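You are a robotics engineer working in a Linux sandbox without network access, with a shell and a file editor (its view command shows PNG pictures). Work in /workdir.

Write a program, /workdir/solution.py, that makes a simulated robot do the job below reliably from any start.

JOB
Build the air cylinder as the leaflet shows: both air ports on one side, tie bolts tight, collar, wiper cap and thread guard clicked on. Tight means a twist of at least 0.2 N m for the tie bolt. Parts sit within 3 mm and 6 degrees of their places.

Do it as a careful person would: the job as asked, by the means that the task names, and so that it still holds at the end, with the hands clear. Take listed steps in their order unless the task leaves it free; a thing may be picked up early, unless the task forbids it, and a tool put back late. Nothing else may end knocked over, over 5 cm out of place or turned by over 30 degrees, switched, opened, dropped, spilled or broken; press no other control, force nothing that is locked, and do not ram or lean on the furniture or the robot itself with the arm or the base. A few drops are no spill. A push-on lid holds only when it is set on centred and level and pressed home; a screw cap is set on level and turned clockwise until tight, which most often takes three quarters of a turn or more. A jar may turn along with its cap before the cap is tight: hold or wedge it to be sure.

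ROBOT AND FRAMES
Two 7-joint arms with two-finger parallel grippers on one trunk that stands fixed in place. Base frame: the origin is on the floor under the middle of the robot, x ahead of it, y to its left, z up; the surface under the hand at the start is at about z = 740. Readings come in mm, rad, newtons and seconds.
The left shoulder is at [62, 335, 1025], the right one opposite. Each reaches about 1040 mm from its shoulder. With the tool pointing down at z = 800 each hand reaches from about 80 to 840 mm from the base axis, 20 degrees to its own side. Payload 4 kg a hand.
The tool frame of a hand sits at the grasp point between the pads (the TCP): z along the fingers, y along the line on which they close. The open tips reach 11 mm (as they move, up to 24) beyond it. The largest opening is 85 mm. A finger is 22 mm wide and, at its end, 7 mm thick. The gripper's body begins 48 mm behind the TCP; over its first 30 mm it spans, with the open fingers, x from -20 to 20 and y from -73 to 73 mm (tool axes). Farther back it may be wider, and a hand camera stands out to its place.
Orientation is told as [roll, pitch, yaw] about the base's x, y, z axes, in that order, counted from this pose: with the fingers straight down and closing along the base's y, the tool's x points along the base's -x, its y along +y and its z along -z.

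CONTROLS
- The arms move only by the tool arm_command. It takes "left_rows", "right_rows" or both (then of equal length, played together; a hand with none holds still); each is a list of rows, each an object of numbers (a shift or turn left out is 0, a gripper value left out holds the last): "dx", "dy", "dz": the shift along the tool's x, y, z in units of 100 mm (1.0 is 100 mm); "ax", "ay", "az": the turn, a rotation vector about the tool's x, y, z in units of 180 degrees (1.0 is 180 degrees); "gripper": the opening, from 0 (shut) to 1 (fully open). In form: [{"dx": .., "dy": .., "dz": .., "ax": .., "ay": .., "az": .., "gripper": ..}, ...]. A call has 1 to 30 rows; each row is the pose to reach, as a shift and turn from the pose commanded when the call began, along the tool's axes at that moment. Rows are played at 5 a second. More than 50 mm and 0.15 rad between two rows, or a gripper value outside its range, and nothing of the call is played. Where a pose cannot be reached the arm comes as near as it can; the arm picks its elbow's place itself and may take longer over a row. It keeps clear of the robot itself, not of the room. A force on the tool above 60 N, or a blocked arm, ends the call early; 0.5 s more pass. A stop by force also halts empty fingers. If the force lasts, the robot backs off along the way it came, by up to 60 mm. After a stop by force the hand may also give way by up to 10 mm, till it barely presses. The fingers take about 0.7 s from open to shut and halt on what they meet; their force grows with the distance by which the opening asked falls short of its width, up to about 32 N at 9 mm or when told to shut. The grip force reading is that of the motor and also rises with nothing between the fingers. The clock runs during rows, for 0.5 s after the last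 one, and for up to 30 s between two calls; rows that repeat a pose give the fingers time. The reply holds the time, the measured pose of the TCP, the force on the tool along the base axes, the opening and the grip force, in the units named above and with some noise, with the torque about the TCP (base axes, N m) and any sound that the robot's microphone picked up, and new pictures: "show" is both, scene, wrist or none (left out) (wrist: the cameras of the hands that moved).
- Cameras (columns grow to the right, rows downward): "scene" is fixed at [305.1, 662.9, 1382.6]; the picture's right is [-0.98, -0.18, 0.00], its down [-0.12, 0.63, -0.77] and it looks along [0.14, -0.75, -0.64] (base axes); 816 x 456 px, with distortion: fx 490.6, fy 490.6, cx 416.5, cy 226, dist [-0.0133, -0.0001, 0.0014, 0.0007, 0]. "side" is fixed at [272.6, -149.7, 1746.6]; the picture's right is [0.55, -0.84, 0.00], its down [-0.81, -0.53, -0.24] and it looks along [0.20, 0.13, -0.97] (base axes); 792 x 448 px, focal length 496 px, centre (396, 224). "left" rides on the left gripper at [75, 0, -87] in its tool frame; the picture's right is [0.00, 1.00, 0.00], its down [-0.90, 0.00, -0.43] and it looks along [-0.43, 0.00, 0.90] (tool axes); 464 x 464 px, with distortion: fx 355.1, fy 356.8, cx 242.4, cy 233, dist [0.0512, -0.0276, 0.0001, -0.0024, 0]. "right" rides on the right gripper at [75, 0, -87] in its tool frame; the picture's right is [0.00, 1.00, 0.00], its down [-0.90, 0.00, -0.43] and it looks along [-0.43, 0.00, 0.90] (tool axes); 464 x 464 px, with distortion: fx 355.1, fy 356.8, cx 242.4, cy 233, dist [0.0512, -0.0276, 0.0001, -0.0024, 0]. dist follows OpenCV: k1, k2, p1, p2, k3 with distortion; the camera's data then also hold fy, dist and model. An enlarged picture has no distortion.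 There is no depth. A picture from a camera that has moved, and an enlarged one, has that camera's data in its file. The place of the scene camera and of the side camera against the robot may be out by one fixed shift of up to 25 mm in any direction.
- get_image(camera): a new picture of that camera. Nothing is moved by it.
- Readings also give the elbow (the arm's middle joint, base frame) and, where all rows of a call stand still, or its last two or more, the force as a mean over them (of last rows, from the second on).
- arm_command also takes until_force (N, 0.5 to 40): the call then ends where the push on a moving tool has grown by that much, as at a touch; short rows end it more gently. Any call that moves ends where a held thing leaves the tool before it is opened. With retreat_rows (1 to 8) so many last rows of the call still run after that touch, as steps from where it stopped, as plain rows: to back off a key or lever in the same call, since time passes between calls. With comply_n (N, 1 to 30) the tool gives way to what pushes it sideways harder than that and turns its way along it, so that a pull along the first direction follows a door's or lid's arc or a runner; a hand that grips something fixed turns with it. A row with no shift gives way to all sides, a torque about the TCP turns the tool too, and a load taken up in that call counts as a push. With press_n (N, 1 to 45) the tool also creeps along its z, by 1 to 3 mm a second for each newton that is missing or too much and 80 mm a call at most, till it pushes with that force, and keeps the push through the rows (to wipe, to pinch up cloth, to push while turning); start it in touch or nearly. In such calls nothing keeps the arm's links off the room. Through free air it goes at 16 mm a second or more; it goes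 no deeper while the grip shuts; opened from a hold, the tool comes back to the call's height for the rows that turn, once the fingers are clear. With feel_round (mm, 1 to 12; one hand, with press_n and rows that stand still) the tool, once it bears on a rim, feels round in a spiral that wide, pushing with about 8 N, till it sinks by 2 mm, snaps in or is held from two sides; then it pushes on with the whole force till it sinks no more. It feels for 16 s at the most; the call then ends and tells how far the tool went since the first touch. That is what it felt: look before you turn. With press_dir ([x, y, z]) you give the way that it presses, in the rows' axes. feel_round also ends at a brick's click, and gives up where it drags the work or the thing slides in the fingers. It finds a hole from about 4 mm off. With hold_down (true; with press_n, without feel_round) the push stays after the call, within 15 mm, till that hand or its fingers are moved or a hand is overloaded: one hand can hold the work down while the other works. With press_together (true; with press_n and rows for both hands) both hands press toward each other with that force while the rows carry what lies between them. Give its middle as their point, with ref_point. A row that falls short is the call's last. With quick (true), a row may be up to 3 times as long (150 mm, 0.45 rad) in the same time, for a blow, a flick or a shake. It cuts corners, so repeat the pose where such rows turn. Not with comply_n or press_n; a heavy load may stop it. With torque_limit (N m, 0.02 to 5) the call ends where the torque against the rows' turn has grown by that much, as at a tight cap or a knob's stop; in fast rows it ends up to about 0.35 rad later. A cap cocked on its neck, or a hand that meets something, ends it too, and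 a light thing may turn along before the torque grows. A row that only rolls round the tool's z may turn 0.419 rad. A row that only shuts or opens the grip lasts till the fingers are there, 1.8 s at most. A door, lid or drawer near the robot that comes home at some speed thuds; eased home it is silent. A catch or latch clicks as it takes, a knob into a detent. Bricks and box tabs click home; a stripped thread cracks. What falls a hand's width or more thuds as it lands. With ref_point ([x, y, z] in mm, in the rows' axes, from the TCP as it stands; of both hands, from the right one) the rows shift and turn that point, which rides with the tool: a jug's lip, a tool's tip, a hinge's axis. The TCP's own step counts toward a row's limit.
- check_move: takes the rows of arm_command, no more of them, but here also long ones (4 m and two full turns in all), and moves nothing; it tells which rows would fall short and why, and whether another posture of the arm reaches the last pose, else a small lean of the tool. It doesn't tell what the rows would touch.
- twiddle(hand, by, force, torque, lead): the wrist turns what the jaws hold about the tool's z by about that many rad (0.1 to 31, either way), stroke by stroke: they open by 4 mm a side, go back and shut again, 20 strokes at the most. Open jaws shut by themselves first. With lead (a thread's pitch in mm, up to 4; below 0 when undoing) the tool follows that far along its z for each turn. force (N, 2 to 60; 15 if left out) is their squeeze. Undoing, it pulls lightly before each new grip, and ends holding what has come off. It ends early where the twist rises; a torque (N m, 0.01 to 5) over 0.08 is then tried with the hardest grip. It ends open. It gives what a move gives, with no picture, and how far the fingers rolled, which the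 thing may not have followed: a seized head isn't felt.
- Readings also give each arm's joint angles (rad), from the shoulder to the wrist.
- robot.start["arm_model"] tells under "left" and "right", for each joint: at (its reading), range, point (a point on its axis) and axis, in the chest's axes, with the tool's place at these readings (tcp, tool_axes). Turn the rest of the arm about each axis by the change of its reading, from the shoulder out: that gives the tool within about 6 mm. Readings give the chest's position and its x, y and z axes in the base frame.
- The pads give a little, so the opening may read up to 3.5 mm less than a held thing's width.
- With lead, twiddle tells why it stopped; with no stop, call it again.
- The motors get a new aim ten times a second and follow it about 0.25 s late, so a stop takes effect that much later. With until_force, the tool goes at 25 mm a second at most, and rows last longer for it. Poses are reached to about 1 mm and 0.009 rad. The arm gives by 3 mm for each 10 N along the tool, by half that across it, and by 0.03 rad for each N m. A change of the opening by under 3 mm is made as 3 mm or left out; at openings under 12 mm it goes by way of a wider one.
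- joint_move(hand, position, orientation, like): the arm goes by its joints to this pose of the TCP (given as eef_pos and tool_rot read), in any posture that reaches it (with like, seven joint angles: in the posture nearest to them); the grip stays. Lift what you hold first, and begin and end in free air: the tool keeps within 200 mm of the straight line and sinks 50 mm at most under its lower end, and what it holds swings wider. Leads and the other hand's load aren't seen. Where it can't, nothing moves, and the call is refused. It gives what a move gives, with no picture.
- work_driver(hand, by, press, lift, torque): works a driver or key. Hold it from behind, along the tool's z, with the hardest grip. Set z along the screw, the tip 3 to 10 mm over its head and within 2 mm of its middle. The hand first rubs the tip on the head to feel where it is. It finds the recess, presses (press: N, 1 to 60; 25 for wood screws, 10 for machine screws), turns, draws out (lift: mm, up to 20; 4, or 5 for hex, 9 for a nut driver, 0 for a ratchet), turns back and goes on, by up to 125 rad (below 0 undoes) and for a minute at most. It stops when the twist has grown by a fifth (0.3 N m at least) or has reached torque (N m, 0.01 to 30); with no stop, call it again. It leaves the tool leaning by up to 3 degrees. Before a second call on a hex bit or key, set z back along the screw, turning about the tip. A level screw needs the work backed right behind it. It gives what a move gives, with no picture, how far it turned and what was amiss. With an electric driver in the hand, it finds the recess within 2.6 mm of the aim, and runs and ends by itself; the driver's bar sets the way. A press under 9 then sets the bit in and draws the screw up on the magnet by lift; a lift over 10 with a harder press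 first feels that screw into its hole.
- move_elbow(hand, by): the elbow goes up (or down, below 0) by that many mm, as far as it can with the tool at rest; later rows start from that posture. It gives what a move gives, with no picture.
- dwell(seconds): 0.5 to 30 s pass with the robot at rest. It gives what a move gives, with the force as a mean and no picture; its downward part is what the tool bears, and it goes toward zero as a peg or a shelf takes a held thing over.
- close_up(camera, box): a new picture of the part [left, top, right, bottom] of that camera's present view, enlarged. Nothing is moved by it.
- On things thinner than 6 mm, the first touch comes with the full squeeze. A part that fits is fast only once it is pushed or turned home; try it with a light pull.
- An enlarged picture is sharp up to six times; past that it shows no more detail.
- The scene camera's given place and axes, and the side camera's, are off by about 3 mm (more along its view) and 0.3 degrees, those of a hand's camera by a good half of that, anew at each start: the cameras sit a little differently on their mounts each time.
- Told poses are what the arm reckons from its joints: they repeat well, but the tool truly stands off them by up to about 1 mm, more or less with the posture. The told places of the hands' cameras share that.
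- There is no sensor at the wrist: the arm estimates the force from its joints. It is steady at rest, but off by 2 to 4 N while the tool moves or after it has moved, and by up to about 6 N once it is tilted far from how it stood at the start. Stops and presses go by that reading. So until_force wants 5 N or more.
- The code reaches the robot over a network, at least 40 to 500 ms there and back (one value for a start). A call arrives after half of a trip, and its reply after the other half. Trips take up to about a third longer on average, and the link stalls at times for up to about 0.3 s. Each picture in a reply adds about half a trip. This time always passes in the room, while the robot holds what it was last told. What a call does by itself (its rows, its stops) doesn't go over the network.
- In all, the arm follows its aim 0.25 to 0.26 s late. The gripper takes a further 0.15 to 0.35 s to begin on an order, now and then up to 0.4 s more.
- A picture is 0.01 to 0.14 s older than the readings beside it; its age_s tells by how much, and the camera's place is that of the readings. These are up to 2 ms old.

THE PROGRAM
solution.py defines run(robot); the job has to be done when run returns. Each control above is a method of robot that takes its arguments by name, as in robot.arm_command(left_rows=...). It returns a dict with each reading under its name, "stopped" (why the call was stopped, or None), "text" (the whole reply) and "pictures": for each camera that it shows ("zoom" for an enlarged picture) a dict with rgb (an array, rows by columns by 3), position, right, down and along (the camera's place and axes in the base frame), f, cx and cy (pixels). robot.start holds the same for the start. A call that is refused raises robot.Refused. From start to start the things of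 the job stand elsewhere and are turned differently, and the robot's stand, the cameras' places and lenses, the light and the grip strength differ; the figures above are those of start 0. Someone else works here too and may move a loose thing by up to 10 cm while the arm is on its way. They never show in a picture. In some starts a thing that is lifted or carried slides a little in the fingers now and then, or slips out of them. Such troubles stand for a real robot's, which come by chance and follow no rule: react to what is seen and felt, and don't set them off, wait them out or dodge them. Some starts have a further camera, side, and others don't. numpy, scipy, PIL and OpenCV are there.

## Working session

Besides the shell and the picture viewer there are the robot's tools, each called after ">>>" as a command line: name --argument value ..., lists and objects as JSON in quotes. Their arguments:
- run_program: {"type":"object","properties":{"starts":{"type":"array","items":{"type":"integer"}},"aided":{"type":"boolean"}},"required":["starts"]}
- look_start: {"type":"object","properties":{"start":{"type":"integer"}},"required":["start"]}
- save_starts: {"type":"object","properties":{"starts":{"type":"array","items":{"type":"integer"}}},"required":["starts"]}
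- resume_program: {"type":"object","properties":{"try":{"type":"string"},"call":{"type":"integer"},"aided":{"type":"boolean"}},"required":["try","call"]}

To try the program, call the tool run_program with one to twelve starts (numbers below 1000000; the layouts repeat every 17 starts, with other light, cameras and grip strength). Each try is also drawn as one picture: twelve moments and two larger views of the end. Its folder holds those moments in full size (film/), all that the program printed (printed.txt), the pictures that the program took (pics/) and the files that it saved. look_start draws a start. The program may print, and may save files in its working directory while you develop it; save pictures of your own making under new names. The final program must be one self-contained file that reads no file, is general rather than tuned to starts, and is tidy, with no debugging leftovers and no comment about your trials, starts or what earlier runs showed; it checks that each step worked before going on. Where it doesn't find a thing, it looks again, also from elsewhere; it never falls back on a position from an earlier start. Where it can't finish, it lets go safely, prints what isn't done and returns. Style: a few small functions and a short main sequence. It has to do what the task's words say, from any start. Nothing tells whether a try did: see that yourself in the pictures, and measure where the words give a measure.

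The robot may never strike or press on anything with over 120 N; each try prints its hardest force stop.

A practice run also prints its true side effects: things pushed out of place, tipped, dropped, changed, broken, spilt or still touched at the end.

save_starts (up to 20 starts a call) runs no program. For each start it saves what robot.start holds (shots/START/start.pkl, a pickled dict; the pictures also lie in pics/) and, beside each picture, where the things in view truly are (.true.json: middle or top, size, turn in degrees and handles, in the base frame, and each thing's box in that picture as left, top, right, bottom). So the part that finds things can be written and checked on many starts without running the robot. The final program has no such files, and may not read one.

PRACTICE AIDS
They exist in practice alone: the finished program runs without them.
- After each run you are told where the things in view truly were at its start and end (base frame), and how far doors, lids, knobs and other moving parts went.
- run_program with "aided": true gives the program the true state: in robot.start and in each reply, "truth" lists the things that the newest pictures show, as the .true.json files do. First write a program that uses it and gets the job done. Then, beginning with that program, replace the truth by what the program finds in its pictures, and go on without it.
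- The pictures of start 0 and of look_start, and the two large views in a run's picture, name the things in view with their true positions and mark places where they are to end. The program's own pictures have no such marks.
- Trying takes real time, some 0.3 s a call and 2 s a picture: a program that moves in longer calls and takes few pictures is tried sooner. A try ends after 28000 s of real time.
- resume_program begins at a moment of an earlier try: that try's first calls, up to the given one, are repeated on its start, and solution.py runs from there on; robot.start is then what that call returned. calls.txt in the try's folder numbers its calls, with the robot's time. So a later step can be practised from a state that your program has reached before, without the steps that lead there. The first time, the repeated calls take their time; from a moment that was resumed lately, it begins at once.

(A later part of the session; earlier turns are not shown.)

```bash
cd /workdir && cat src/g_moves.py
```

```text
# ---------------------------------------------------------------- moving and looking

class Cell:
    """The robot at its bench. One arm works at a time while the other one rests."""

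    def __init__(self, robot):
        self.robot, self.bench = robot, Bench()
        self.arms = Arm(robot, 'left'), Arm(robot, 'right')
        self.faults = Trouble, robot.Refused, ValueError  # the last one from a fit that has nothing to go by
        self.views = []      # those of the last survey
        self.witness = None  # the arm that last located the cylinder; the two arms reckon a little differently

    def change_over(self, arm):
        return 0.5 * (gap(arm.at, arm.rest) < 10)

    def park(self, but=None):
        for arm in self.arms[::-1]:
            if arm is not but and gap(arm.at, arm.rest) > 10:
                self.swing(arm, arm.rest, tool(np.pi), None if arm.load else OPEN)

    def travel(self, arm, at, R, opening=None):
        self.park(but=arm)
        self.swing(arm, at, R, opening)

    def swing(self, arm, at, R, opening):
        """Goes up, across by the joints on a path that is clear, and carefully down to a pose."""
        relief = self.bench.relief()
        points = np.vstack([cloud(OPEN, 0)[0][::3], *(arm.load.solids() if arm.load else [])])

        def route(at, R, floor, inward):
            way = way_up(arm, at, R, points, floor)
            top, tipped = way[-1]
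            inside = top + inward * unit(([400, 0, 0] - top) * [1, 1, 0])
            return (way[-1:] if np.allclose(tipped, R) else way) + [(inside, tipped)] * (inward > 0)

        for floor, inward in ((CRUISE, 0), (CRUISE + 40, 0), (CRUISE + 40, 60), (CRUISE + 80, 90)):
            for stop, tipped in route(*arm.aim, floor, inward):
                if np.linalg.norm(stop - arm.at) > 3:
                    arm.move(stop, tipped)
            *down, top = route(at, R, floor, inward)
            if relief.crowding(placed(points, *arm.poses(np.linspace(arm.joints, arm.posture(*top), 24)))).max() < 1:
                break
        arm.jump(*top, arm.posture(*top))
        for pose in down[::-1] + [(at, R)]:
            if arm.move(*pose, touch=12, opening=opening):
                raise arm.mishap('something is in the way of the hand')


def survey(cell, count):
    """Pictures the bench from above with both hands, and takes note of what stands where.

    Surveys in a row are made from different places, and every other one trusts nothing that was found before.
    """
    R, views, shift = tool(np.pi, -0.445), [], ((0, 0), (-50, 60), (20, -50))[count % 3]
    cell.park()
    for arm, places in zip(cell.arms, (((450, 180), (700, 180), (450, -80)), ((700, -100), (720, -360), (450, -350)))):
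        for place in places:
            at = np.append(np.add(place, shift), 1190) - R @ CAMERA
            cell.travel(arm, at, arm.within_reach(at, R), OPEN)
            views.append(arm.picture())
        arm.grey = np.median([view.grey for view in views[-3:]], 0)
    cell.views = views
    cell.bench.update(views, afresh=count % 2)


def examine(cell, name, near):
    """Looks at a place from three sides, and then more closely if the part is small.

    Returns the part in whatever pose it has there, or None.
    """
    arms, part = cell.arms, None
    for reach, distances in ((130, (300, 340, 380)), (35, (240, 280, 330, 380)))[:1 if name not in SMALL else 2]:
        views = []
        for _ in range(3):
            cost, arm, at, R = plan_look(cell, arms, near, SPINS, (0.1, 0.3, -0.1, -0.3), distances, views)
            if np.isfinite(cost):
                cell.travel(arm, at, R, OPEN)
                arms, views = [arm], views + [arm.zoom(near[None], reach)]
        score, seen = cell.bench.identify(views, name, near) if views else (0, None)
        if score < 0.22:
            break
        part, near = seen, seen.middle
    return part


def retrieve(cell, name):
    """Finds out where and how the loose parts of this name lie, after one may have been dropped or knocked over."""
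    bench = cell.bench
    doubtful = [part for part in bench.loose if part.name == name and part.gauge is not KNOB]
    for part in doubtful[:]:
        bench.remove(part)
        seen = examine(cell, name, part.middle)
        if seen:
            bench.add(seen)
            doubtful.remove(part)
    for near in bench.hints(cell.views, name) if name in bench.missing() else []:
        seen = name in bench.missing() and examine(cell, name, near)
        if seen:
            bench.add(seen)
    for part in doubtful:
        if name in bench.missing():
            bench.add(part)


def look(cell, arm, part, reach, play):
    """A close look at a part: its pose, how well that fits, and the picture."""
    view = arm.zoom(part.showpiece(), reach + 4)
    view.hide(cell.bench.in_front_of(part, part.point([0, 0, part.shape.face[2]])[2]))
    view.hide(arm.held().solids() if arm.load else [])
    at, Q, score = view.fit(part.gauge, part.at, part.Q, reach, play)
    return Part(part.name, at, Q), score, view


def locate_cylinder(cell, arm):
    """Measures where the cylinder stands, if the arm's camera has enough of it in sight."""
    anchor = cell.bench.anchor()
    seen, score, view = look(cell, arm, anchor, 6, (2, 2, 0.4, 0, 0, 0.03))
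    if view.in_sight(anchor) > 0.2:
        if score < 0.3:
            raise Trouble('the cylinder does not stand where it stood')
        cell.bench.shift_cylinder(anchor, seen.at, seen.Q)
        cell.witness = arm


def view_cylinder(cell, arms, target, yaws=SPINS):
    """Brings the camera of one of the arms to bear on a point of the cylinder, locates it, and returns that arm."""
    _, arm, at, R = plan_look(cell, arms, target, yaws, (0.3, 0.15, 0.45, 0), (210, 250, 290, 330))
    cell.travel(arm, at, R, OPEN)
    locate_cylinder(cell, arm)
    return arm


def calibrate(cell, arm):
    """Finds how the arm's camera truly sits on its mount, by looking at one part from four sides."""
    def plan(part):
        return [plan_look(cell, [arm], part.point([0, 0, part.shape.face[2]]), SPINS[6 * k:6 * k + 5], (0, 0.2, -0.2, -0.4),
                          np.array([0, 30, -30, 70]) + (190, 260)[k % 2]) for k in range(4)]

    def misses(x):
        spots = []
        for picture, spot in sightings:
            told, true = View(picture), View(picture, x[:6])
            spots.append(true.eye + true.axes @ told.axes.T @ (spot - told.eye) - x[6:])
        return np.r_[np.ravel(spots) / 0.2, x[:3] / 2, x[3:6] / 0.25, (x[8] - part.point(mark)[2]) / 0.5]

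    names = 'base', 'head', 'piston disc', 'guide ring', 'magnet ring'
    parts = [p for p in cell.bench.built + cell.bench.loose if p.name in names]
    part = min(parts, key=lambda p: max(gap(p.at, arm.shoulder), 560) + 150 * (not p.shape.plate))
    mark, sightings, arm.correction = [0, 0, part.shape.face[2]], [], np.zeros(6)
    for cost, _, at, R in plan(part):
        if np.isfinite(cost):
            cell.travel(arm, at, R, OPEN)
            seen, score, view = look(cell, arm, part, 9, (3, 3, 3, 0.003, 0.003, 0.05))
            if score < 0.2:
                raise Trouble(f'the {part.name} is not where it was')
            sightings.append((view.told, seen.point(mark)))
    if len(sightings) < 3:
        raise Trouble(f'the {part.name} cannot be seen from enough sides')
    arm.correction = least_squares(misses, np.r_[np.zeros(6), sightings[0][1]]).x[:6]


def measure_load(arm):
    """Measures how the held part sits in the fingers."""
    part = arm.held()
    soft = RECIPES[part.name].squeeze and not RECIPES[part.name].inside
    squash = arm.R @ np.diag([1, (arm.width / 2 + 0.4) / part.shape.radius if soft else 1, 1]) @ arm.R.T
    play = (1.5, 1, 1.5, 0, 0, 0) if part.gauge is KNOB else (1.5, 1, 1.5, 0.015, 0.05, 0.015)
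    view = arm.zoom(part.showpiece(), 10)
    at, Q, score = view.fit(part.gauge, part.at, squash @ part.Q, 5, play, 4.5, arm.R)
    if score < 0.35:
        at, Q, score = view.fit(part.gauge, part.at, squash @ part.Q, 7, play, 13.5, arm.R)
    if not credible(view, Part(part.name, at, Q), score) and (RECIPES[part.name].squeeze or score < 0.25):
        raise Trouble(f'the {part.name} is not seen in the fingers')
    arm.carry(Part(part.name, at, Rotation.from_matrix(np.linalg.solve(squash, Q)).as_matrix()))
    if part.gauge is KNOB:
        measure_tip(arm)


def find_tip(view, bolt):
    """The held bolt swung about its knob to where the view shows its tip, and the score."""
    knob = bolt.point([0, 0, GRIP_ON_KNOB])

    def swung(end):
        Q = turn(np.cross(bolt.Q[:, 2], unit(knob - end))) @ bolt.Q
        return knob - GRIP_ON_KNOB * Q[:, 2], Q

    at, Q = swung(view.search(bolt.shape, bolt.at, bolt.Q, 20, pivot=GRIP_ON_KNOB)[0])
    found = []
    for offset in (0, 16, -16):  # one end of the thread is easily taken for the other
        sight = at + offset * Q[:, 2] - view.eye
        guess = view.eye + sight * ((at - view.eye) @ Q[:, 2]) / (sight @ Q[:, 2])
        end, score = view.search(THREAD, *swung(guess), 7, GRIP_ON_KNOB)
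        seen = Part(bolt.name, *swung(end))
        goes_on = view.search(STUB, seen.point([0, 0, -16]), seen.Q, 0)[1]
        found.append((score - max(goes_on, 0) / 2, seen))
    return max(found, key=lambda t: t[0])


def measure_tip(arm):
    """Measures where a held bolt points to. Its tip is seen against three backgrounds, lest their edges mislead."""
    (home, R), layers = arm.aim, []
    for shift in sorted((45, -45, 80, -80), key=lambda y: arm.strain(home + y * R[:, 1], R) + abs(y) / 50)[:2] + [0]:
        arm.move(home + shift * R[:, 1])
        view = arm.zoom(arm.held().point([(0, 0, -10), (0, 0, 20)]), 22)
        layers.append(view.rgb)
    view.layers = layers
    score, bolt = find_tip(view, arm.held())
    if score < 0.2:
        raise Trouble('the tip of the bolt is not seen')
    arm.carry(bolt)


def pick(cell, part, plan):
    """Looks at a part once more from close by, grips it and lifts it."""
    arm, recipe, lift = plan.arm, plan.recipe, clearing(part) * UP
    at, R = tool_pose(plan.grasp, part)
    arm.release = spread(part.name, recipe)
    cell.travel(arm, at + lift, R, arm.release)
    seen, score, view = look(cell, arm, part, 8 if part.upright else 4, (2, 2, 0.2, 0, 0, 0.05 * bool(part.shape.plate)))
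    if not credible(view, seen, score) or part.name in SMALL and score < 0.33:
        raise Trouble(f'the {part.name} is not where it was')
    part.at, part.Q = seen.at, seen.Q
    at, R = tool_pose(plan.grasp, part)
    into_bore = recipe.inside or recipe.wall
    outward = part.Q[:, 2] * np.sign(part.Q[2, 2]) if into_bore else UP
    arm.move(at + lift - 10 * UP, R)
    for depth in ([-14] if outward[2] < 0.99 else []) + [4 if recipe.inside else 0]:
        if arm.move(at - depth * outward, step=4, touch=6) and (arm.at - at) @ outward > 2.5:
            raise arm.mishap(f'the fingers do not get down round the {part.name}')
    arm.grip(recipe.squeeze)
    if abs(arm.width - max(recipe.width, recipe.squeeze)) > 2.5 + 0.06 * recipe.width:
        arm.grip(arm.release)
        raise arm.mishap(f'the fingers missed the {part.name}')
    cell.bench.remove(part)
    arm.carry(part)
    arm.hold, arm.source = arm.width, (part, arm.at, arm.R)
    arm.move(at + 20 * UP, step=5)
    arm.move(at + lift, step=15)


def lower(arm, height, slop):
    """Lowers the held part to a height, feeling for the hole if it meets a rim. Tells whether it got near enough."""
    for feel in (False,) if arm.load.name == 'tie bolt' else (False, True):
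        if feel:
            arm.press(8, feel_round=4)
        arm.move(arm.aim[0] - max(arm.held().at[2] - height, 0) * UP, step=3, touch=6)
        if arm.held().at[2] < height + slop:
            return True
    return False


def put(cell, plan, goal, entry):
    """Lowers the held part from the height `entry` to the pose that `goal()` gives, and lets go of it."""
    arm, recipe, name = plan.arm, plan.recipe, plan.arm.load.name

    def pose(height):
        return tool_pose(arm.load, goal().raised(height - goal().at[2]), plan.spin)

    on_cylinder = cell.bench.flush_with(goal())
    cell.travel(arm, *pose(entry + 12))
    for _ in range(3):
        if on_cylinder or goal().upright and name in LONG:
            measure_load(arm)
        if on_cylinder:
            locate_cylinder(cell, arm)
        aim = goal().at[2] + recipe.aim + plan.rise
        arm.move(*pose(max(entry, aim) + 5), step=15)
        if lower(arm, aim, recipe.slop + plan.rise / 2):
            break
        arm.rise(entry + 12 - arm.held().at[2])
    else:
        raise Trouble(f'the {name} does not go in')
    if recipe.clicks and not recipe.free:
        arm.press(25)
    arm.let_go()


def set_aside(cell, part, plan, goal):
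    """Carries a part to another place on the table."""
    pick(cell, part, plan)
    put(cell, replace(plan, recipe=replace(plan.recipe, aim=-3, slop=8 if goal.upright else 20)), lambda: goal, goal.at[2])
    cell.bench.add(goal if goal.upright else (examine(cell, goal.name, goal.middle) or goal).like(goal))


def put_back(cell):
    """Returns whatever is held to where it was taken from, as it was gripped or else as it has been seen since."""
    for arm in cell.arms:
        if arm.load:
            part, *gripped = arm.source
            for at, R in (gripped, tool_pose(arm.load, part)):
                cell.travel(arm, at + clearing(part) * UP, R)
                if lower(arm, part.at[2] - 3, 12):
                    break
            cell.bench.add(part)
            arm.let_go()


def set_down(cell):
    """Lowers whatever is still held onto what is below it."""
    for arm in cell.arms:
        if arm.load:
            arm.move(arm.at - (arm.held().at[2] - TABLE) * UP, step=5, touch=6)
            arm.let_go()
```

```bash
cd /workdir && cat src/f_plan.py
```

```text
# ---------------------------------------------------------------- planning

@dataclass(frozen=True)
class Recipe:
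    """How a part is held and set in. Heights count from its underside."""
    width: float            # between the pads while it is held
    tips: float = 1         # height of the finger tips
    aim: float = 0          # how far above its seat it is brought before it is let go
    slop: float = 2         # how much higher than that it may come to rest
    free: float = 0         # the height on the cylinder from which it may be left to slide down
    squeeze: float = 0      # the opening that is asked for to hold it
    lean: float = 0.6       # the most that the hand may lean
    sides: tuple = ()       # heights at which it may also be held from the side
    inside: float = 0       # for a soft ring that is held by its bore: the opening at which the fingers are free in it
    wall: float = 0         # for a soft ring that is held by its wall: how far that is from its axis
    weight: float = 0       # N
    clicks: bool = False
    flips: bool = False     # whether it may be held like this while it is upside down, too


GRIP_ON_KNOB = 153
RECIPES = {
    'base': Recipe(80, 15, lean=0.75, weight=12),
    'barrel seal': Recipe(31, 0.5, aim=3, slop=8, squeeze=35, lean=0, inside=26),
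    'bumper ring': Recipe(31, 0, aim=6.5, squeeze=31, lean=0.45),
    'piston rod': Recipe(16, 131, aim=-4, slop=14, sides=(110, 85), weight=4),
    'piston seal': Recipe(48.8, free=84, lean=0.75),
    'guide ring': Recipe(48.8, free=84, lean=0.75),
    'magnet ring': Recipe(47, free=84, lean=0.75),
    'piston disc': Recipe(48.3, free=180),
    'collar': Recipe(28, aim=2, free=180, clicks=True),
    'barrel': Recipe(57, 79, free=58, sides=(70,)),
    'stepped seal': Recipe(20.6, 2.3, aim=3.5, slop=6, squeeze=24.6, lean=0, inside=17.6),
    'head': Recipe(34, 28, aim=-2, slop=5, lean=0.45, weight=4.5),
    'tie bolt': Recipe(24.8, 141, aim=-2, slop=8, sides=(GRIP_ON_KNOB,)),
    'guide bush': Recipe(23.2, 18, aim=-2, slop=4.5, sides=(22,)),
    'wiper cap': Recipe(32.4, 2, aim=5, slop=6, clicks=True),
    'thread guard': Recipe(19, 4, aim=8, slop=6, clicks=True),
}
# Further holds on a fallen part, which only serve to set it down elsewhere.
SPARE_HOLDS = {
    'barrel seal': Recipe(3.5, -2.5, lean=1, wall=26),
    'bumper ring': Recipe(31, squeeze=31, sides=(4, 9)),
    'piston seal': Recipe(48.8, sides=(4, 9)),
    'guide ring': Recipe(48.8, sides=(4, 9)),
    'magnet ring': Recipe(47, sides=(4, 8)),
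    'piston disc': Recipe(48.3, sides=(4, 8)),
    'collar': Recipe(28, sides=(5, 10), flips=True),
    'barrel': Recipe(57, 79, sides=(48,)),
    'stepped seal': Recipe(9, 0.5, lean=1, wall=24.5, flips=True),
    'head': Recipe(34, 27, lean=1),
    'tie bolt': Recipe(6, 141, lean=-1, sides=(115, 85, 55)),
    'guide bush': Recipe(23.2, 18, sides=(14,)),
    'wiper cap': Recipe(32.4, 1, lean=0.75, sides=(6.5, 12), flips=True),
    'thread guard': Recipe(19, 4, lean=0.75, sides=(4, 9, 13.5), flips=True),
}
ELBOW_ROOM = 115  # kept between the elbow and the wall on the right
CRUISE = 960  # things are carried above this height


def spread(name, recipe):
    """The opening with which a part is approached and let go."""
    across = 2 * SHAPES[name].face[1] if recipe.tips < 2 and not recipe.wall else 0
    return recipe.inside or min(OPEN, max(recipe.width, across) + 14)


@lru_cache(None)
def cloud(opening, width):
    """Points on the hand, and for each the clearance that it should keep below itself."""
    P = np.vstack(gripper(opening, tip(width), 8, 3))
    return P, 0.15 * (tip(width) - P[:, 2])


def upright_grasp(name, lean, tips, width):
    """A part in the frame of a hand that leans over it, with the fingers' lowest corner at height `tips`.

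    The part's axis runs through the middle of what the pads cover of it.
    """
    R, side, slope = tool(0, lean), np.copysign(1, lean), np.tan(abs(lean)) + 1e-9
    depth = 0.6 * min(SHAPES[name].height - tips, 20)
    inward = (min(depth / slope, 22 / np.cos(lean) - depth * slope) - depth * slope) / 2
    return Part(name, (R @ [11 * side, 0, tip(width)] + [side * inward, 0, -tips]) @ R, R.T)


def grasps(name, recipe):
    """The ways to hold a part, with their costs. One that is pressed on while it is held needs a nearly upright hand."""
    most = 0.15 if recipe.clicks and not recipe.free else recipe.lean
    leans = [0] + [side * lean for lean in (0.07, 0.15, 0.3, 0.45, 0.6, 0.75, 1) for side in (1, -1)]
    found = [(0, upright_grasp(name, lean, recipe.tips, recipe.width)) for lean in leans if abs(lean) <= most]
    found += [(0, Part(name, *grasp.reversed())) for _, grasp in found if recipe.flips]
    if recipe.wall:
        found = [(0, Part(name, grasp.at + [0, y, 0], grasp.Q)) for _, grasp in found for y in (-recipe.wall, recipe.wall)]
    for depth, height, lean, side in product((7, 3), recipe.sides, np.radians(np.arange(30, 140, 15)), (-1, 1)):
        R = tool(0, side * lean)
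        found.append((3.5 - depth / 2, Part(name, np.array([0, 0, tip(recipe.width) - depth]) - height * UP @ R, R.T)))
    return found


def shows_tip(grasp):
    """Whether the camera sees the far end of a bolt that is held like this, past its knob."""
    end, knob = (unit(grasp.point([0, 0, height]) - CAMERA) for height in (0, GRIP_ON_KNOB))
    return end @ OPTICS[2] > 0.87 and end @ knob < np.cos(0.2)


def tool_pose(grasp, part, spin=LEVEL):
    """Where the tool is while it has this grasp on the part, for one spin about the part's axis or for many."""
    R = part.Q @ spin @ grasp.Q.T
    return part.at - R @ grasp.at, R


def placed(points, at, R):
    return at[..., None, :] + points @ np.swapaxes(R, -1, -2)


def way_up(arm, at, R, points, floor):
    """Poses that take the points straight up above `floor`, tipped where the arm's reach ends."""
    height = np.maximum(floor - placed(points, at, R)[..., 2].min(-1), 0)[..., None]
    return [(at + share * height * UP, arm.within_reach(at + share * height * UP, R)) for share in (0.25, 0.5, 0.75, 1)]


def effort(arm, relief, at, R, hand, lift=0, load=None):
    """The cost of working at each of these tool poses, of rising from it by `lift`, and of the way on up."""
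    weight = RECIPES[load.name].weight if load else 0
    cost = 1.5 * np.arccos(np.clip(-R[:, 2, 2], -1, 1)) + arm.strain(at, R, weight) + arm.strain(at + lift * UP, R, weight)
    cost += relief.crowding(arm.elbow(at, R)[:, None] - [0, ELBOW_ROOM, 0]) + np.where(abs(R[:, 2, 1]) < 0.3, 0, np.inf)
    k = np.isfinite(cost)
    if k.any():
        points = np.vstack([hand[0][::2], *(load.solids() if load else [])])
        way = way_up(arm, (at + lift * UP)[k], R[k], points, CRUISE)
        crowding = relief.crowding(placed(hand[0], at[k], R[k]), hand[1])
        for stop, tipped in way:
            angle = np.linalg.norm(tipped[..., 2] - R[k, :, 2], axis=1)
            if angle.max() > 0.01:
                crowding = np.maximum(crowding, np.where(angle > 0.01, relief.crowding(placed(points, stop, tipped)), 0))
        cost[k] += crowding + angle + arm.strain(stop, tipped) / 2
    return cost


def clearing(part):
    """How far above the grasp the hand looks at a part, which is also how far it first lifts it."""
    return max(50, part.shape.height - RECIPES[part.name].tips + 25) if part.upright else 70


@dataclass
class Plan:
    cost: float
    arm: Arm = None
    recipe: Recipe = None
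    grasp: Part = None
    spin: np.ndarray = None  # about the part's axis, between its pose in the grasp and its goal
    rise: float = 0          # how far above its aim the part is let go, for the hand to stay off the rod


def plan_carry(cell, part, goal, entry, recipe):
    """The cheapest way to carry a part to `goal`, coming down from the height `entry`."""
    bench, hand = cell.bench, cloud(spread(part.name, recipe), recipe.width)
    spins = np.array([rz(a) for a in ((0, np.pi) if part.name == 'base' else SPINS)])
    around = bench.relief([part] + bench.flush_with(part, 12 * bool(recipe.inside)))
    beside = bench.relief([part] + bench.flush_with(goal))
    best, aim = Plan(np.inf), goal.raised(max(recipe.aim, 0))
    for (dislike, grasp), arm in product(grasps(part.name, recipe), cell.arms):
        if goal.gauge is KNOB and not shows_tip(grasp):
            continue
        take = dislike + effort(arm, around, *tool_pose(grasp, part, spins), hand, clearing(part), grasp)
        if take.min() >= best.cost:
            continue
        at, R = tool_pose(grasp, aim, spins)
        rises = beside.rises(placed(hand[0][hand[0][:, 2] < -47], at, R)).clip(0)[..., None] * bool(recipe.free)
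        rise, clear = rises[3], np.minimum(rises[-1], rises[3] + 20)
        put = effort(arm, beside, at + clear * UP, R, hand, np.maximum(entry + 12 - aim.at[2] - clear, 0), grasp)
        put += (0.01 * rise + 8 * (rise > max(TABLE + recipe.free - aim.at[2], 0)))[:, 0]
        i, j = [(take + put).argmin()] * 2 if part.shape.plate else (take.argmin(), put.argmin())
        cost = take[i] + put[j] + cell.change_over(arm)
        if cost < best.cost:
            held = Part(part.name, grasp.at, grasp.Q @ spins[i].T)
            best = Plan(cost, arm, recipe, held, spins[j] @ spins[i].T, rise[j, 0])
    return best


def plan_look(cell, arms, target, yaws, leans, distances, unlike=()):
    """The cost, the arm and the tool pose of the best view of a point, preferably unlike some earlier views."""
    choices = list(product(yaws, leans, distances))
    R = np.array([tool(yaw, lean) for yaw, lean, _ in choices])
    at = np.array([target - Rk @ (CAMERA + distance * OPTICS[2]) for Rk, (_, _, distance) in zip(R, choices)])
    liking = np.array([abs(lean - leans[0]) * 5 + abs(distance - distances[0]) / 80 for _, lean, distance in choices])
    liking += sum(30 * np.exp(9 * (R @ OPTICS[2] @ unit(target - view.eye) - 1)) for view in unlike)
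    relief, eyes = cell.bench.relief(), at + R @ CAMERA
    in_way = Relief(cell.bench.beside(target)).rises(np.linspace(target, eyes, 40, axis=1)[:, 8:])[5] > 0
    costs = liking + 4 * in_way + [effort(arm, relief, at, R, cloud(OPEN, OPEN)) + cell.change_over(arm) for arm in arms]
    i, k = np.unravel_index(costs.argmin(), costs.shape)
    return costs[i, k], arms[i], at[k], R[k]


def remoteness(cell, places):
    """How far beyond the comfortable reach of both arms these places lie."""
    near, far = np.sort([gap(places, arm.shoulder) for arm in cell.arms], 0)
    return np.maximum(0, far - 620) + 3 * np.maximum(0, near - 610)


def free_spots(cell, part, Q):
    """Clear places on the table for a part in this orientation, the best first, with their costs."""
    places, relief, r = cell.bench.free_places(), cell.bench.relief([part]), 0.7 * part.shape.radius
    outline = np.vstack([box((-r, r), (-r, r), (0, part.shape.height), 14), *part.shape.hulls]) @ Q.T
    room = relief.room(places[:, None] + outline).min(1)
    costs = 60 / room.clip(1, 70) + remoteness(cell, places) / 15 + gap(places, [450, 0, 0]) / 300
    costs[room <= 8] = np.inf
    spots, underside = [], (np.vstack(part.shape.hulls) @ Q.T)[:, 2].min()
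    while len(spots) < 3 and np.isfinite(costs.min()):
        k = costs.argmin()
        spots.append((costs[k], Part(part.name, places[k] - underside * UP, Q)))
        costs[gap(places, places[k]) < 50] = np.inf
    return spots


def plan_aside(cell, part):
    """The cheapest way to carry a part to a clear place, and that place.

    It is stood up there if it can be; or else let go aslant, so that it falls onto its underside; or else laid down.
    """
    shape = part.shape
    slants = [slant for slant in (0.6, 1.05, 1.25) if slant < np.arctan2(shape.radius, shape.height / 2) - 0.1]
    slants += [np.pi / 2] * bool(shape.height > shape.radius or tilt(part.Q) > 2)
    yaws = SPINS[::6] if shape.plate and not part.upright else [0]
    poses = [(0, rz(heading(part.Q) + yaw)) for yaw in yaws if part.name != 'tie bolt']
    recipes = [replace(RECIPES[part.name], aim=0, free=0, clicks=False)]
    if not part.upright:
        poses += [(6 + 4 * slant ** 2 + 3 * np.cos(yaw), rz(yaw) @ ry(slant)) for slant, yaw in product(slants, SPINS[::6])]
        recipes += [SPARE_HOLDS[part.name]] if part.name in SPARE_HOLDS else []
    best = np.inf, Plan(np.inf), None
    for dislike, Q in sorted(poses, key=lambda t: t[0]):
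        for (cost, goal), recipe in product(free_spots(cell, part, Q), recipes):
            if dislike + cost < best[0]:
                plan = plan_carry(cell, part, goal.raised(1), TABLE, recipe)
                best = min(best, (dislike + cost + plan.cost, plan, goal), key=lambda t: t[0])
    return best[1:]
```

```bash
cd /workdir && cat src/a_geometry.py
```

```text
"""Assembles the air cylinder of the leaflet with two arms and their hand cameras.

Parts are found and measured by fitting their known outlines to the pictures. Grasps and paths
are chosen against a height map of the bench. Lengths are in mm, angles in rad; a pose is a
point and a rotation matrix, and the point of a part is the middle of its underside.
"""
from dataclasses import dataclass, replace
from functools import lru_cache
from itertools import product

import cv2
import numpy as np
from scipy.optimize import least_squares
from scipy.spatial.transform import Rotation

TABLE = 740.0
LEVEL = np.eye(3)
UP = np.array([0.0, 0.0, 1.0])
DOWN = np.diag([-1.0, 1.0, -1.0])
SPINS = np.radians(np.arange(0, 360, 15))


class Trouble(Exception):
    """A step did not work out."""


# ---------------------------------------------------------------- geometry

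def turn(vector):
    return Rotation.from_rotvec(vector).as_matrix()


def rz(angle):
    c, s = np.cos(angle), np.sin(angle)
    return np.array([[c, -s, 0], [s, c, 0], [0, 0, 1]])


def ry(angle):
    c, s = np.cos(angle), np.sin(angle)
    return np.array([[c, 0, s], [0, 1, 0], [-s, 0, c]])


def tool(yaw, lean=0.0):
    """Fingers down, leaning about their closing line so that the camera comes lower."""
    return rz(yaw) @ ry(-lean) @ DOWN


def unit(v):
    return v / (np.linalg.norm(v, axis=-1, keepdims=True) + 1e-9)


def gap(a, b):
    """Distance as seen from above."""
    return np.linalg.norm((np.asarray(a) - b)[..., :2], axis=-1)


def within(area, P):
    """Whether points lie over an area, given as its x range and its y range."""
    low, high = np.transpose(area)
    return ((P[..., :2] > low) & (P[..., :2] < high)).all(-1)


def heading(Q):
    return np.arctan2(Q[1, 0], Q[0, 0])


def tilt(Q):
    return np.arccos(np.clip(Q[2, 2], -1, 1))


def along(axis):
    """A frame with this z axis and a level y axis."""
    return rz(np.arctan2(axis[1], axis[0])) @ ry(np.arccos(np.clip(unit(axis)[2], -1, 1)))


def circle(r, z=0.0, n=16):
    a = np.linspace(0, 2 * np.pi, n, endpoint=False)
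    return np.c_[r * np.cos(a), r * np.sin(a), np.full(n, z)]


def drum(r, low, high):
    return np.vstack([circle(r, low), circle(r, high)])


def box(xs, ys, zs, step=np.inf):
    """Corners of a box, or points about `step` apart on its faces."""
    axes = [np.linspace(a, b, max(2, int(np.ceil(abs(b - a) / step)) + 1)) for a, b in (xs, ys, zs)]
    P = np.array(list(product(*axes)))
    return P[((P == P.min(0)) | (P == P.max(0))).any(1)]


# ---------------------------------------------------------------- the parts

class Shape:
    """A turned profile (radius, height), on a square plate with four bolt holes if `plate` is its top."""

    def __init__(self, profile, face, colour, hulls=None, plate=None, light=None):
        self.profile, self.plate = np.array(profile, float), plate
        self.radius, self.height = self.profile.max(0)
        self.face, self.colour, self.light = face, colour, light or (-0.5 if colour is METAL else -1.2, 9)
        self.hulls = hulls or [drum(self.radius, 0, self.height)]
        self.middle = self.height / 2 * UP
        self.reversible = {(r, round(self.height - z, 1)) for r, z in profile} == {(r, round(z, 1)) for r, z in profile}
        section = np.zeros((int(self.height * 10) + 3, int(self.radius * 10) + 3), np.uint8)
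        cv2.fillPoly(section, [np.round(self.profile * 10).astype(np.int32)], 1)
        self.section = cv2.erode(section, np.ones((3, 3)))

    def edges(self, eye):
        """Points and tangents of the edges that are seen from `eye`, in the part's own frame."""
        curves = []

        def hoop(r, z, middle=(0, 0, 0)):
            P = circle(r, z, int(16 + 2.5 * r))
            curves.append((P + middle, unit(np.cross(UP, P))))

        def line(a, b):
            steps = np.linspace(0, 1, int(np.linalg.norm(b - a) / 2) + 3)[1:-1, None]
            curves.append((a + steps * (b - a), 0 * steps + unit(b - a)))

        for (r, z), (r2, z2) in zip(self.profile, np.roll(self.profile, -1, 0)):
            if r > 0 and (self.plate is None or z >= self.plate):
                hoop(r, z)
            if r == r2 and z2 > z + 2 and gap(eye, 0) > r > 0:
                for side in (-1, 1):
                    Q = rz(np.arctan2(eye[1], eye[0]) + side * np.arccos(r / gap(eye, 0)))
                    line(Q @ [r, 0, z], Q @ [r, 0, z2])
        for k in range(4 if self.plate else 0):
            Q = rz(k * np.pi / 2)
            line(Q @ [39.8, -39.8, self.plate], Q @ [39.8, 39.8, self.plate])
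            hoop(4.7, self.plate, Q @ HOLE)
            hoop(3.2, self.plate - 1.5, Q @ HOLE)
        P, T = map(np.vstack, zip(*curves))
        steps = np.geomspace(0.4, max(self.height, 2 * self.radius), 50)[:, None]
        X = P[:, None] + unit(eye - P)[:, None] * steps
        i, j = np.round(X[..., 2] * 10).astype(int), np.round(gap(X, 0) * 10).astype(int)
        inside = (i >= 0) & (i < self.section.shape[0]) & (j < self.section.shape[1])
        seen = ~(self.section[i * inside, j * inside] * inside).any(1)
        return P[seen], T[seen]


def ring(outer, bore, height, colour, bevel=1.0, bore_bevel=1.0, **looks):
    a, b, c, d = bore / 2, outer / 2, bore_bevel, bevel
    profile = [(a + c, 0), (b - d, 0), (b, d), (b, height - d), (b - d, height), (a + c, height), (a, height - c), (a, c)]
    return Shape(profile, (a, b, height - 0.5), colour, **looks)


HOLE = np.array([30.0, 30.0, 0.0])
METAL = (0.02, -0.03)
KNOB = Shape([(0, 133), (7.2, 133), (7.2, 147), (12.65, 147), (12.65, 159.1), (11.45, 160.2), (0, 160.2)],
             (0, 11.4, 160), METAL, hulls=[drum(12.7, 133, 160.2)], light=(-9, 0.3))
THREAD = Shape([(0, 0), (2.9, 0.2), (2.95, 16), (3, 133), (0, 133)], (0, 3, 16), METAL)  # its two ends, without the flanks
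STUB = Shape([(0, 0), (3, 0), (3, 11), (0, 11)], (0, 3, 11), METAL)
# face: inner radius, outer radius and height of what shows from above; colour: log red/green, log blue/green;
# light: the range of its log brightness against the bench.
SHAPES = {
    'base': Shape([(0, 34), (24.6, 34), (24.6, 38.8), (23.4, 40), (12, 40), (12, 44), (11, 45), (9.7, 45), (8.5, 43.8),
                   (8.5, 21), (0, 21)], (26, 38, 34), METAL, plate=34,
                  hulls=[box((-40, 40), (-60, 60), (0, 10), 12), box((-40, 40), (-40, 40), (0, 34)), drum(25, 34, 40),
                         drum(12, 40, 45), box((40, 56), (-8, 8), (12, 30))]),
    'barrel seal': ring(57, 50, 4, (0.29, 0.42), 0.9, 1.1),
    'bumper ring': ring(40, 25, 8, (0.32, -0.65)),
    'piston rod': Shape([(0, 0), (7, 0), (8, 1), (8, 24), (24, 24), (24, 28.5), (23.5, 29), (12, 29), (12, 64),
                         (10.5, 65.5), (8, 65.5), (8, 159.5), (5.8, 161), (5.8, 175), (4.8, 176), (0, 176)],
                        (13, 24, 28), METAL, hulls=[drum(24, 24, 29), drum(12, 0, 65), drum(8, 65, 160), drum(6, 160, 176)]),
    'piston seal': Shape([(13.5, 0), (15, 0), (16.8, 2), (24, 0), (24.4, 0.8), (23, 4.5), (24.4, 8.2), (24, 9), (16.8, 7),
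                          (15, 9), (13.5, 9), (12.5, 8), (12.5, 1)], (12.5, 24.4, 8.5), (-0.44, 0.37)),
    'guide ring': ring(48.8, 25, 10, METAL, 0.9),
    'magnet ring': ring(47, 25, 8, (0.29, -0.16), light=(-0.7, 0.35)),
    'piston disc': ring(48.3, 16.8, 8, METAL, 1.1),
    'collar': ring(28, 16.8, 11, (0.17, -0.56), 0.8),
    'barrel': ring(57, 50, 96, METAL, 0.2, 1.4),
    'stepped seal': Shape([(20.5, 0), (23, 0), (24.5, 1.5), (24.5, 6), (28.5, 6), (28.5, 8.5), (28, 9), (21.5, 9),
                           (20.5, 8)], (20.5, 28.5, 8.5), (-0.57, -0.37)),
    'head': Shape([(16.9, 26), (16.9, 37.7), (16.6, 38), (12.8, 38), (12, 37.2), (12, 18), (8.5, 18), (8.5, 0), (16.9, 0)],
                  (19, 38, 26), METAL, plate=26,
                  hulls=[box((-40, 40), (-40, 40), (0, 26), 12), drum(17, 26, 38), box((40, 56), (-8, 8), (6, 24))]),
    'tie bolt': Shape([(0, 0), (2.5, 0), (3, 0.5), (3, 16), (3, 133), *KNOB.profile[1:]], KNOB.face, METAL,
                      hulls=[drum(3, 0, 133), *KNOB.hulls], light=(-9, -0.1)),
    'guide bush': ring(23.2, 16.8, 26, (0.26, -0.4), 0.8, 0.8),
    'wiper cap': Shape([(15.5, 0), (16.2, 0.7), (16.2, 11), (14.2, 13), (8.4, 13), (8.4, 10), (13, 10), (13, 0)],
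                       (8.4, 16, 12), (-0.65, -0.02)),
    'thread guard': Shape([(0, 15), (6, 15), (6, 0.8), (6.8, 0), (8.6, 0), (9.5, 0.9), (9.5, 16.2), (8, 17.7), (0, 17.7)],
                          (0, 9.4, 16.5), (0.9, 0.0)),
}


@dataclass(eq=False)
class Part:
    """A part and its pose; the x axis of the base and of the head points to the air port."""
    name: str
    at: np.ndarray
    Q: np.ndarray

    @property
    def shape(self):
        return SHAPES[self.name]

    @property
    def upright(self):
        return tilt(self.Q) < 0.2

    @property
    def gauge(self):
        """The shape by which it is measured; of a standing bolt little shows but the knob."""
        return KNOB if self.name == 'tie bolt' and self.upright else self.shape

    @property
    def middle(self):
        return self.point(self.shape.middle)

    def point(self, local):
        return self.at + np.asarray(local, float) @ self.Q.T

    def solids(self):
        return [self.point(hull) for hull in self.shape.hulls]

    def raised(self, height):
        return Part(self.name, self.at + height * UP, self.Q)

    def reversed(self):
        """Its pose if the other end is taken for its underside."""
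        return self.point(2 * self.shape.middle), self.Q @ DOWN

    def like(self, expected):
        """The part with that end for its underside that is expected to be it, if its two ends look alike."""
        flipped = self.shape.reversible and self.Q[:, 2] @ expected.Q[:, 2] < -0.5
        return Part(self.name, *self.reversed()) if flipped else self

    def showpiece(self):
        """Points round that portion of the part by which it is measured."""
        if self.shape.plate:
            return self.point(box((-40, 40), (-40, 40), (self.shape.plate, self.shape.height)))
        return self.point(np.vstack(self.gauge.hulls))
```

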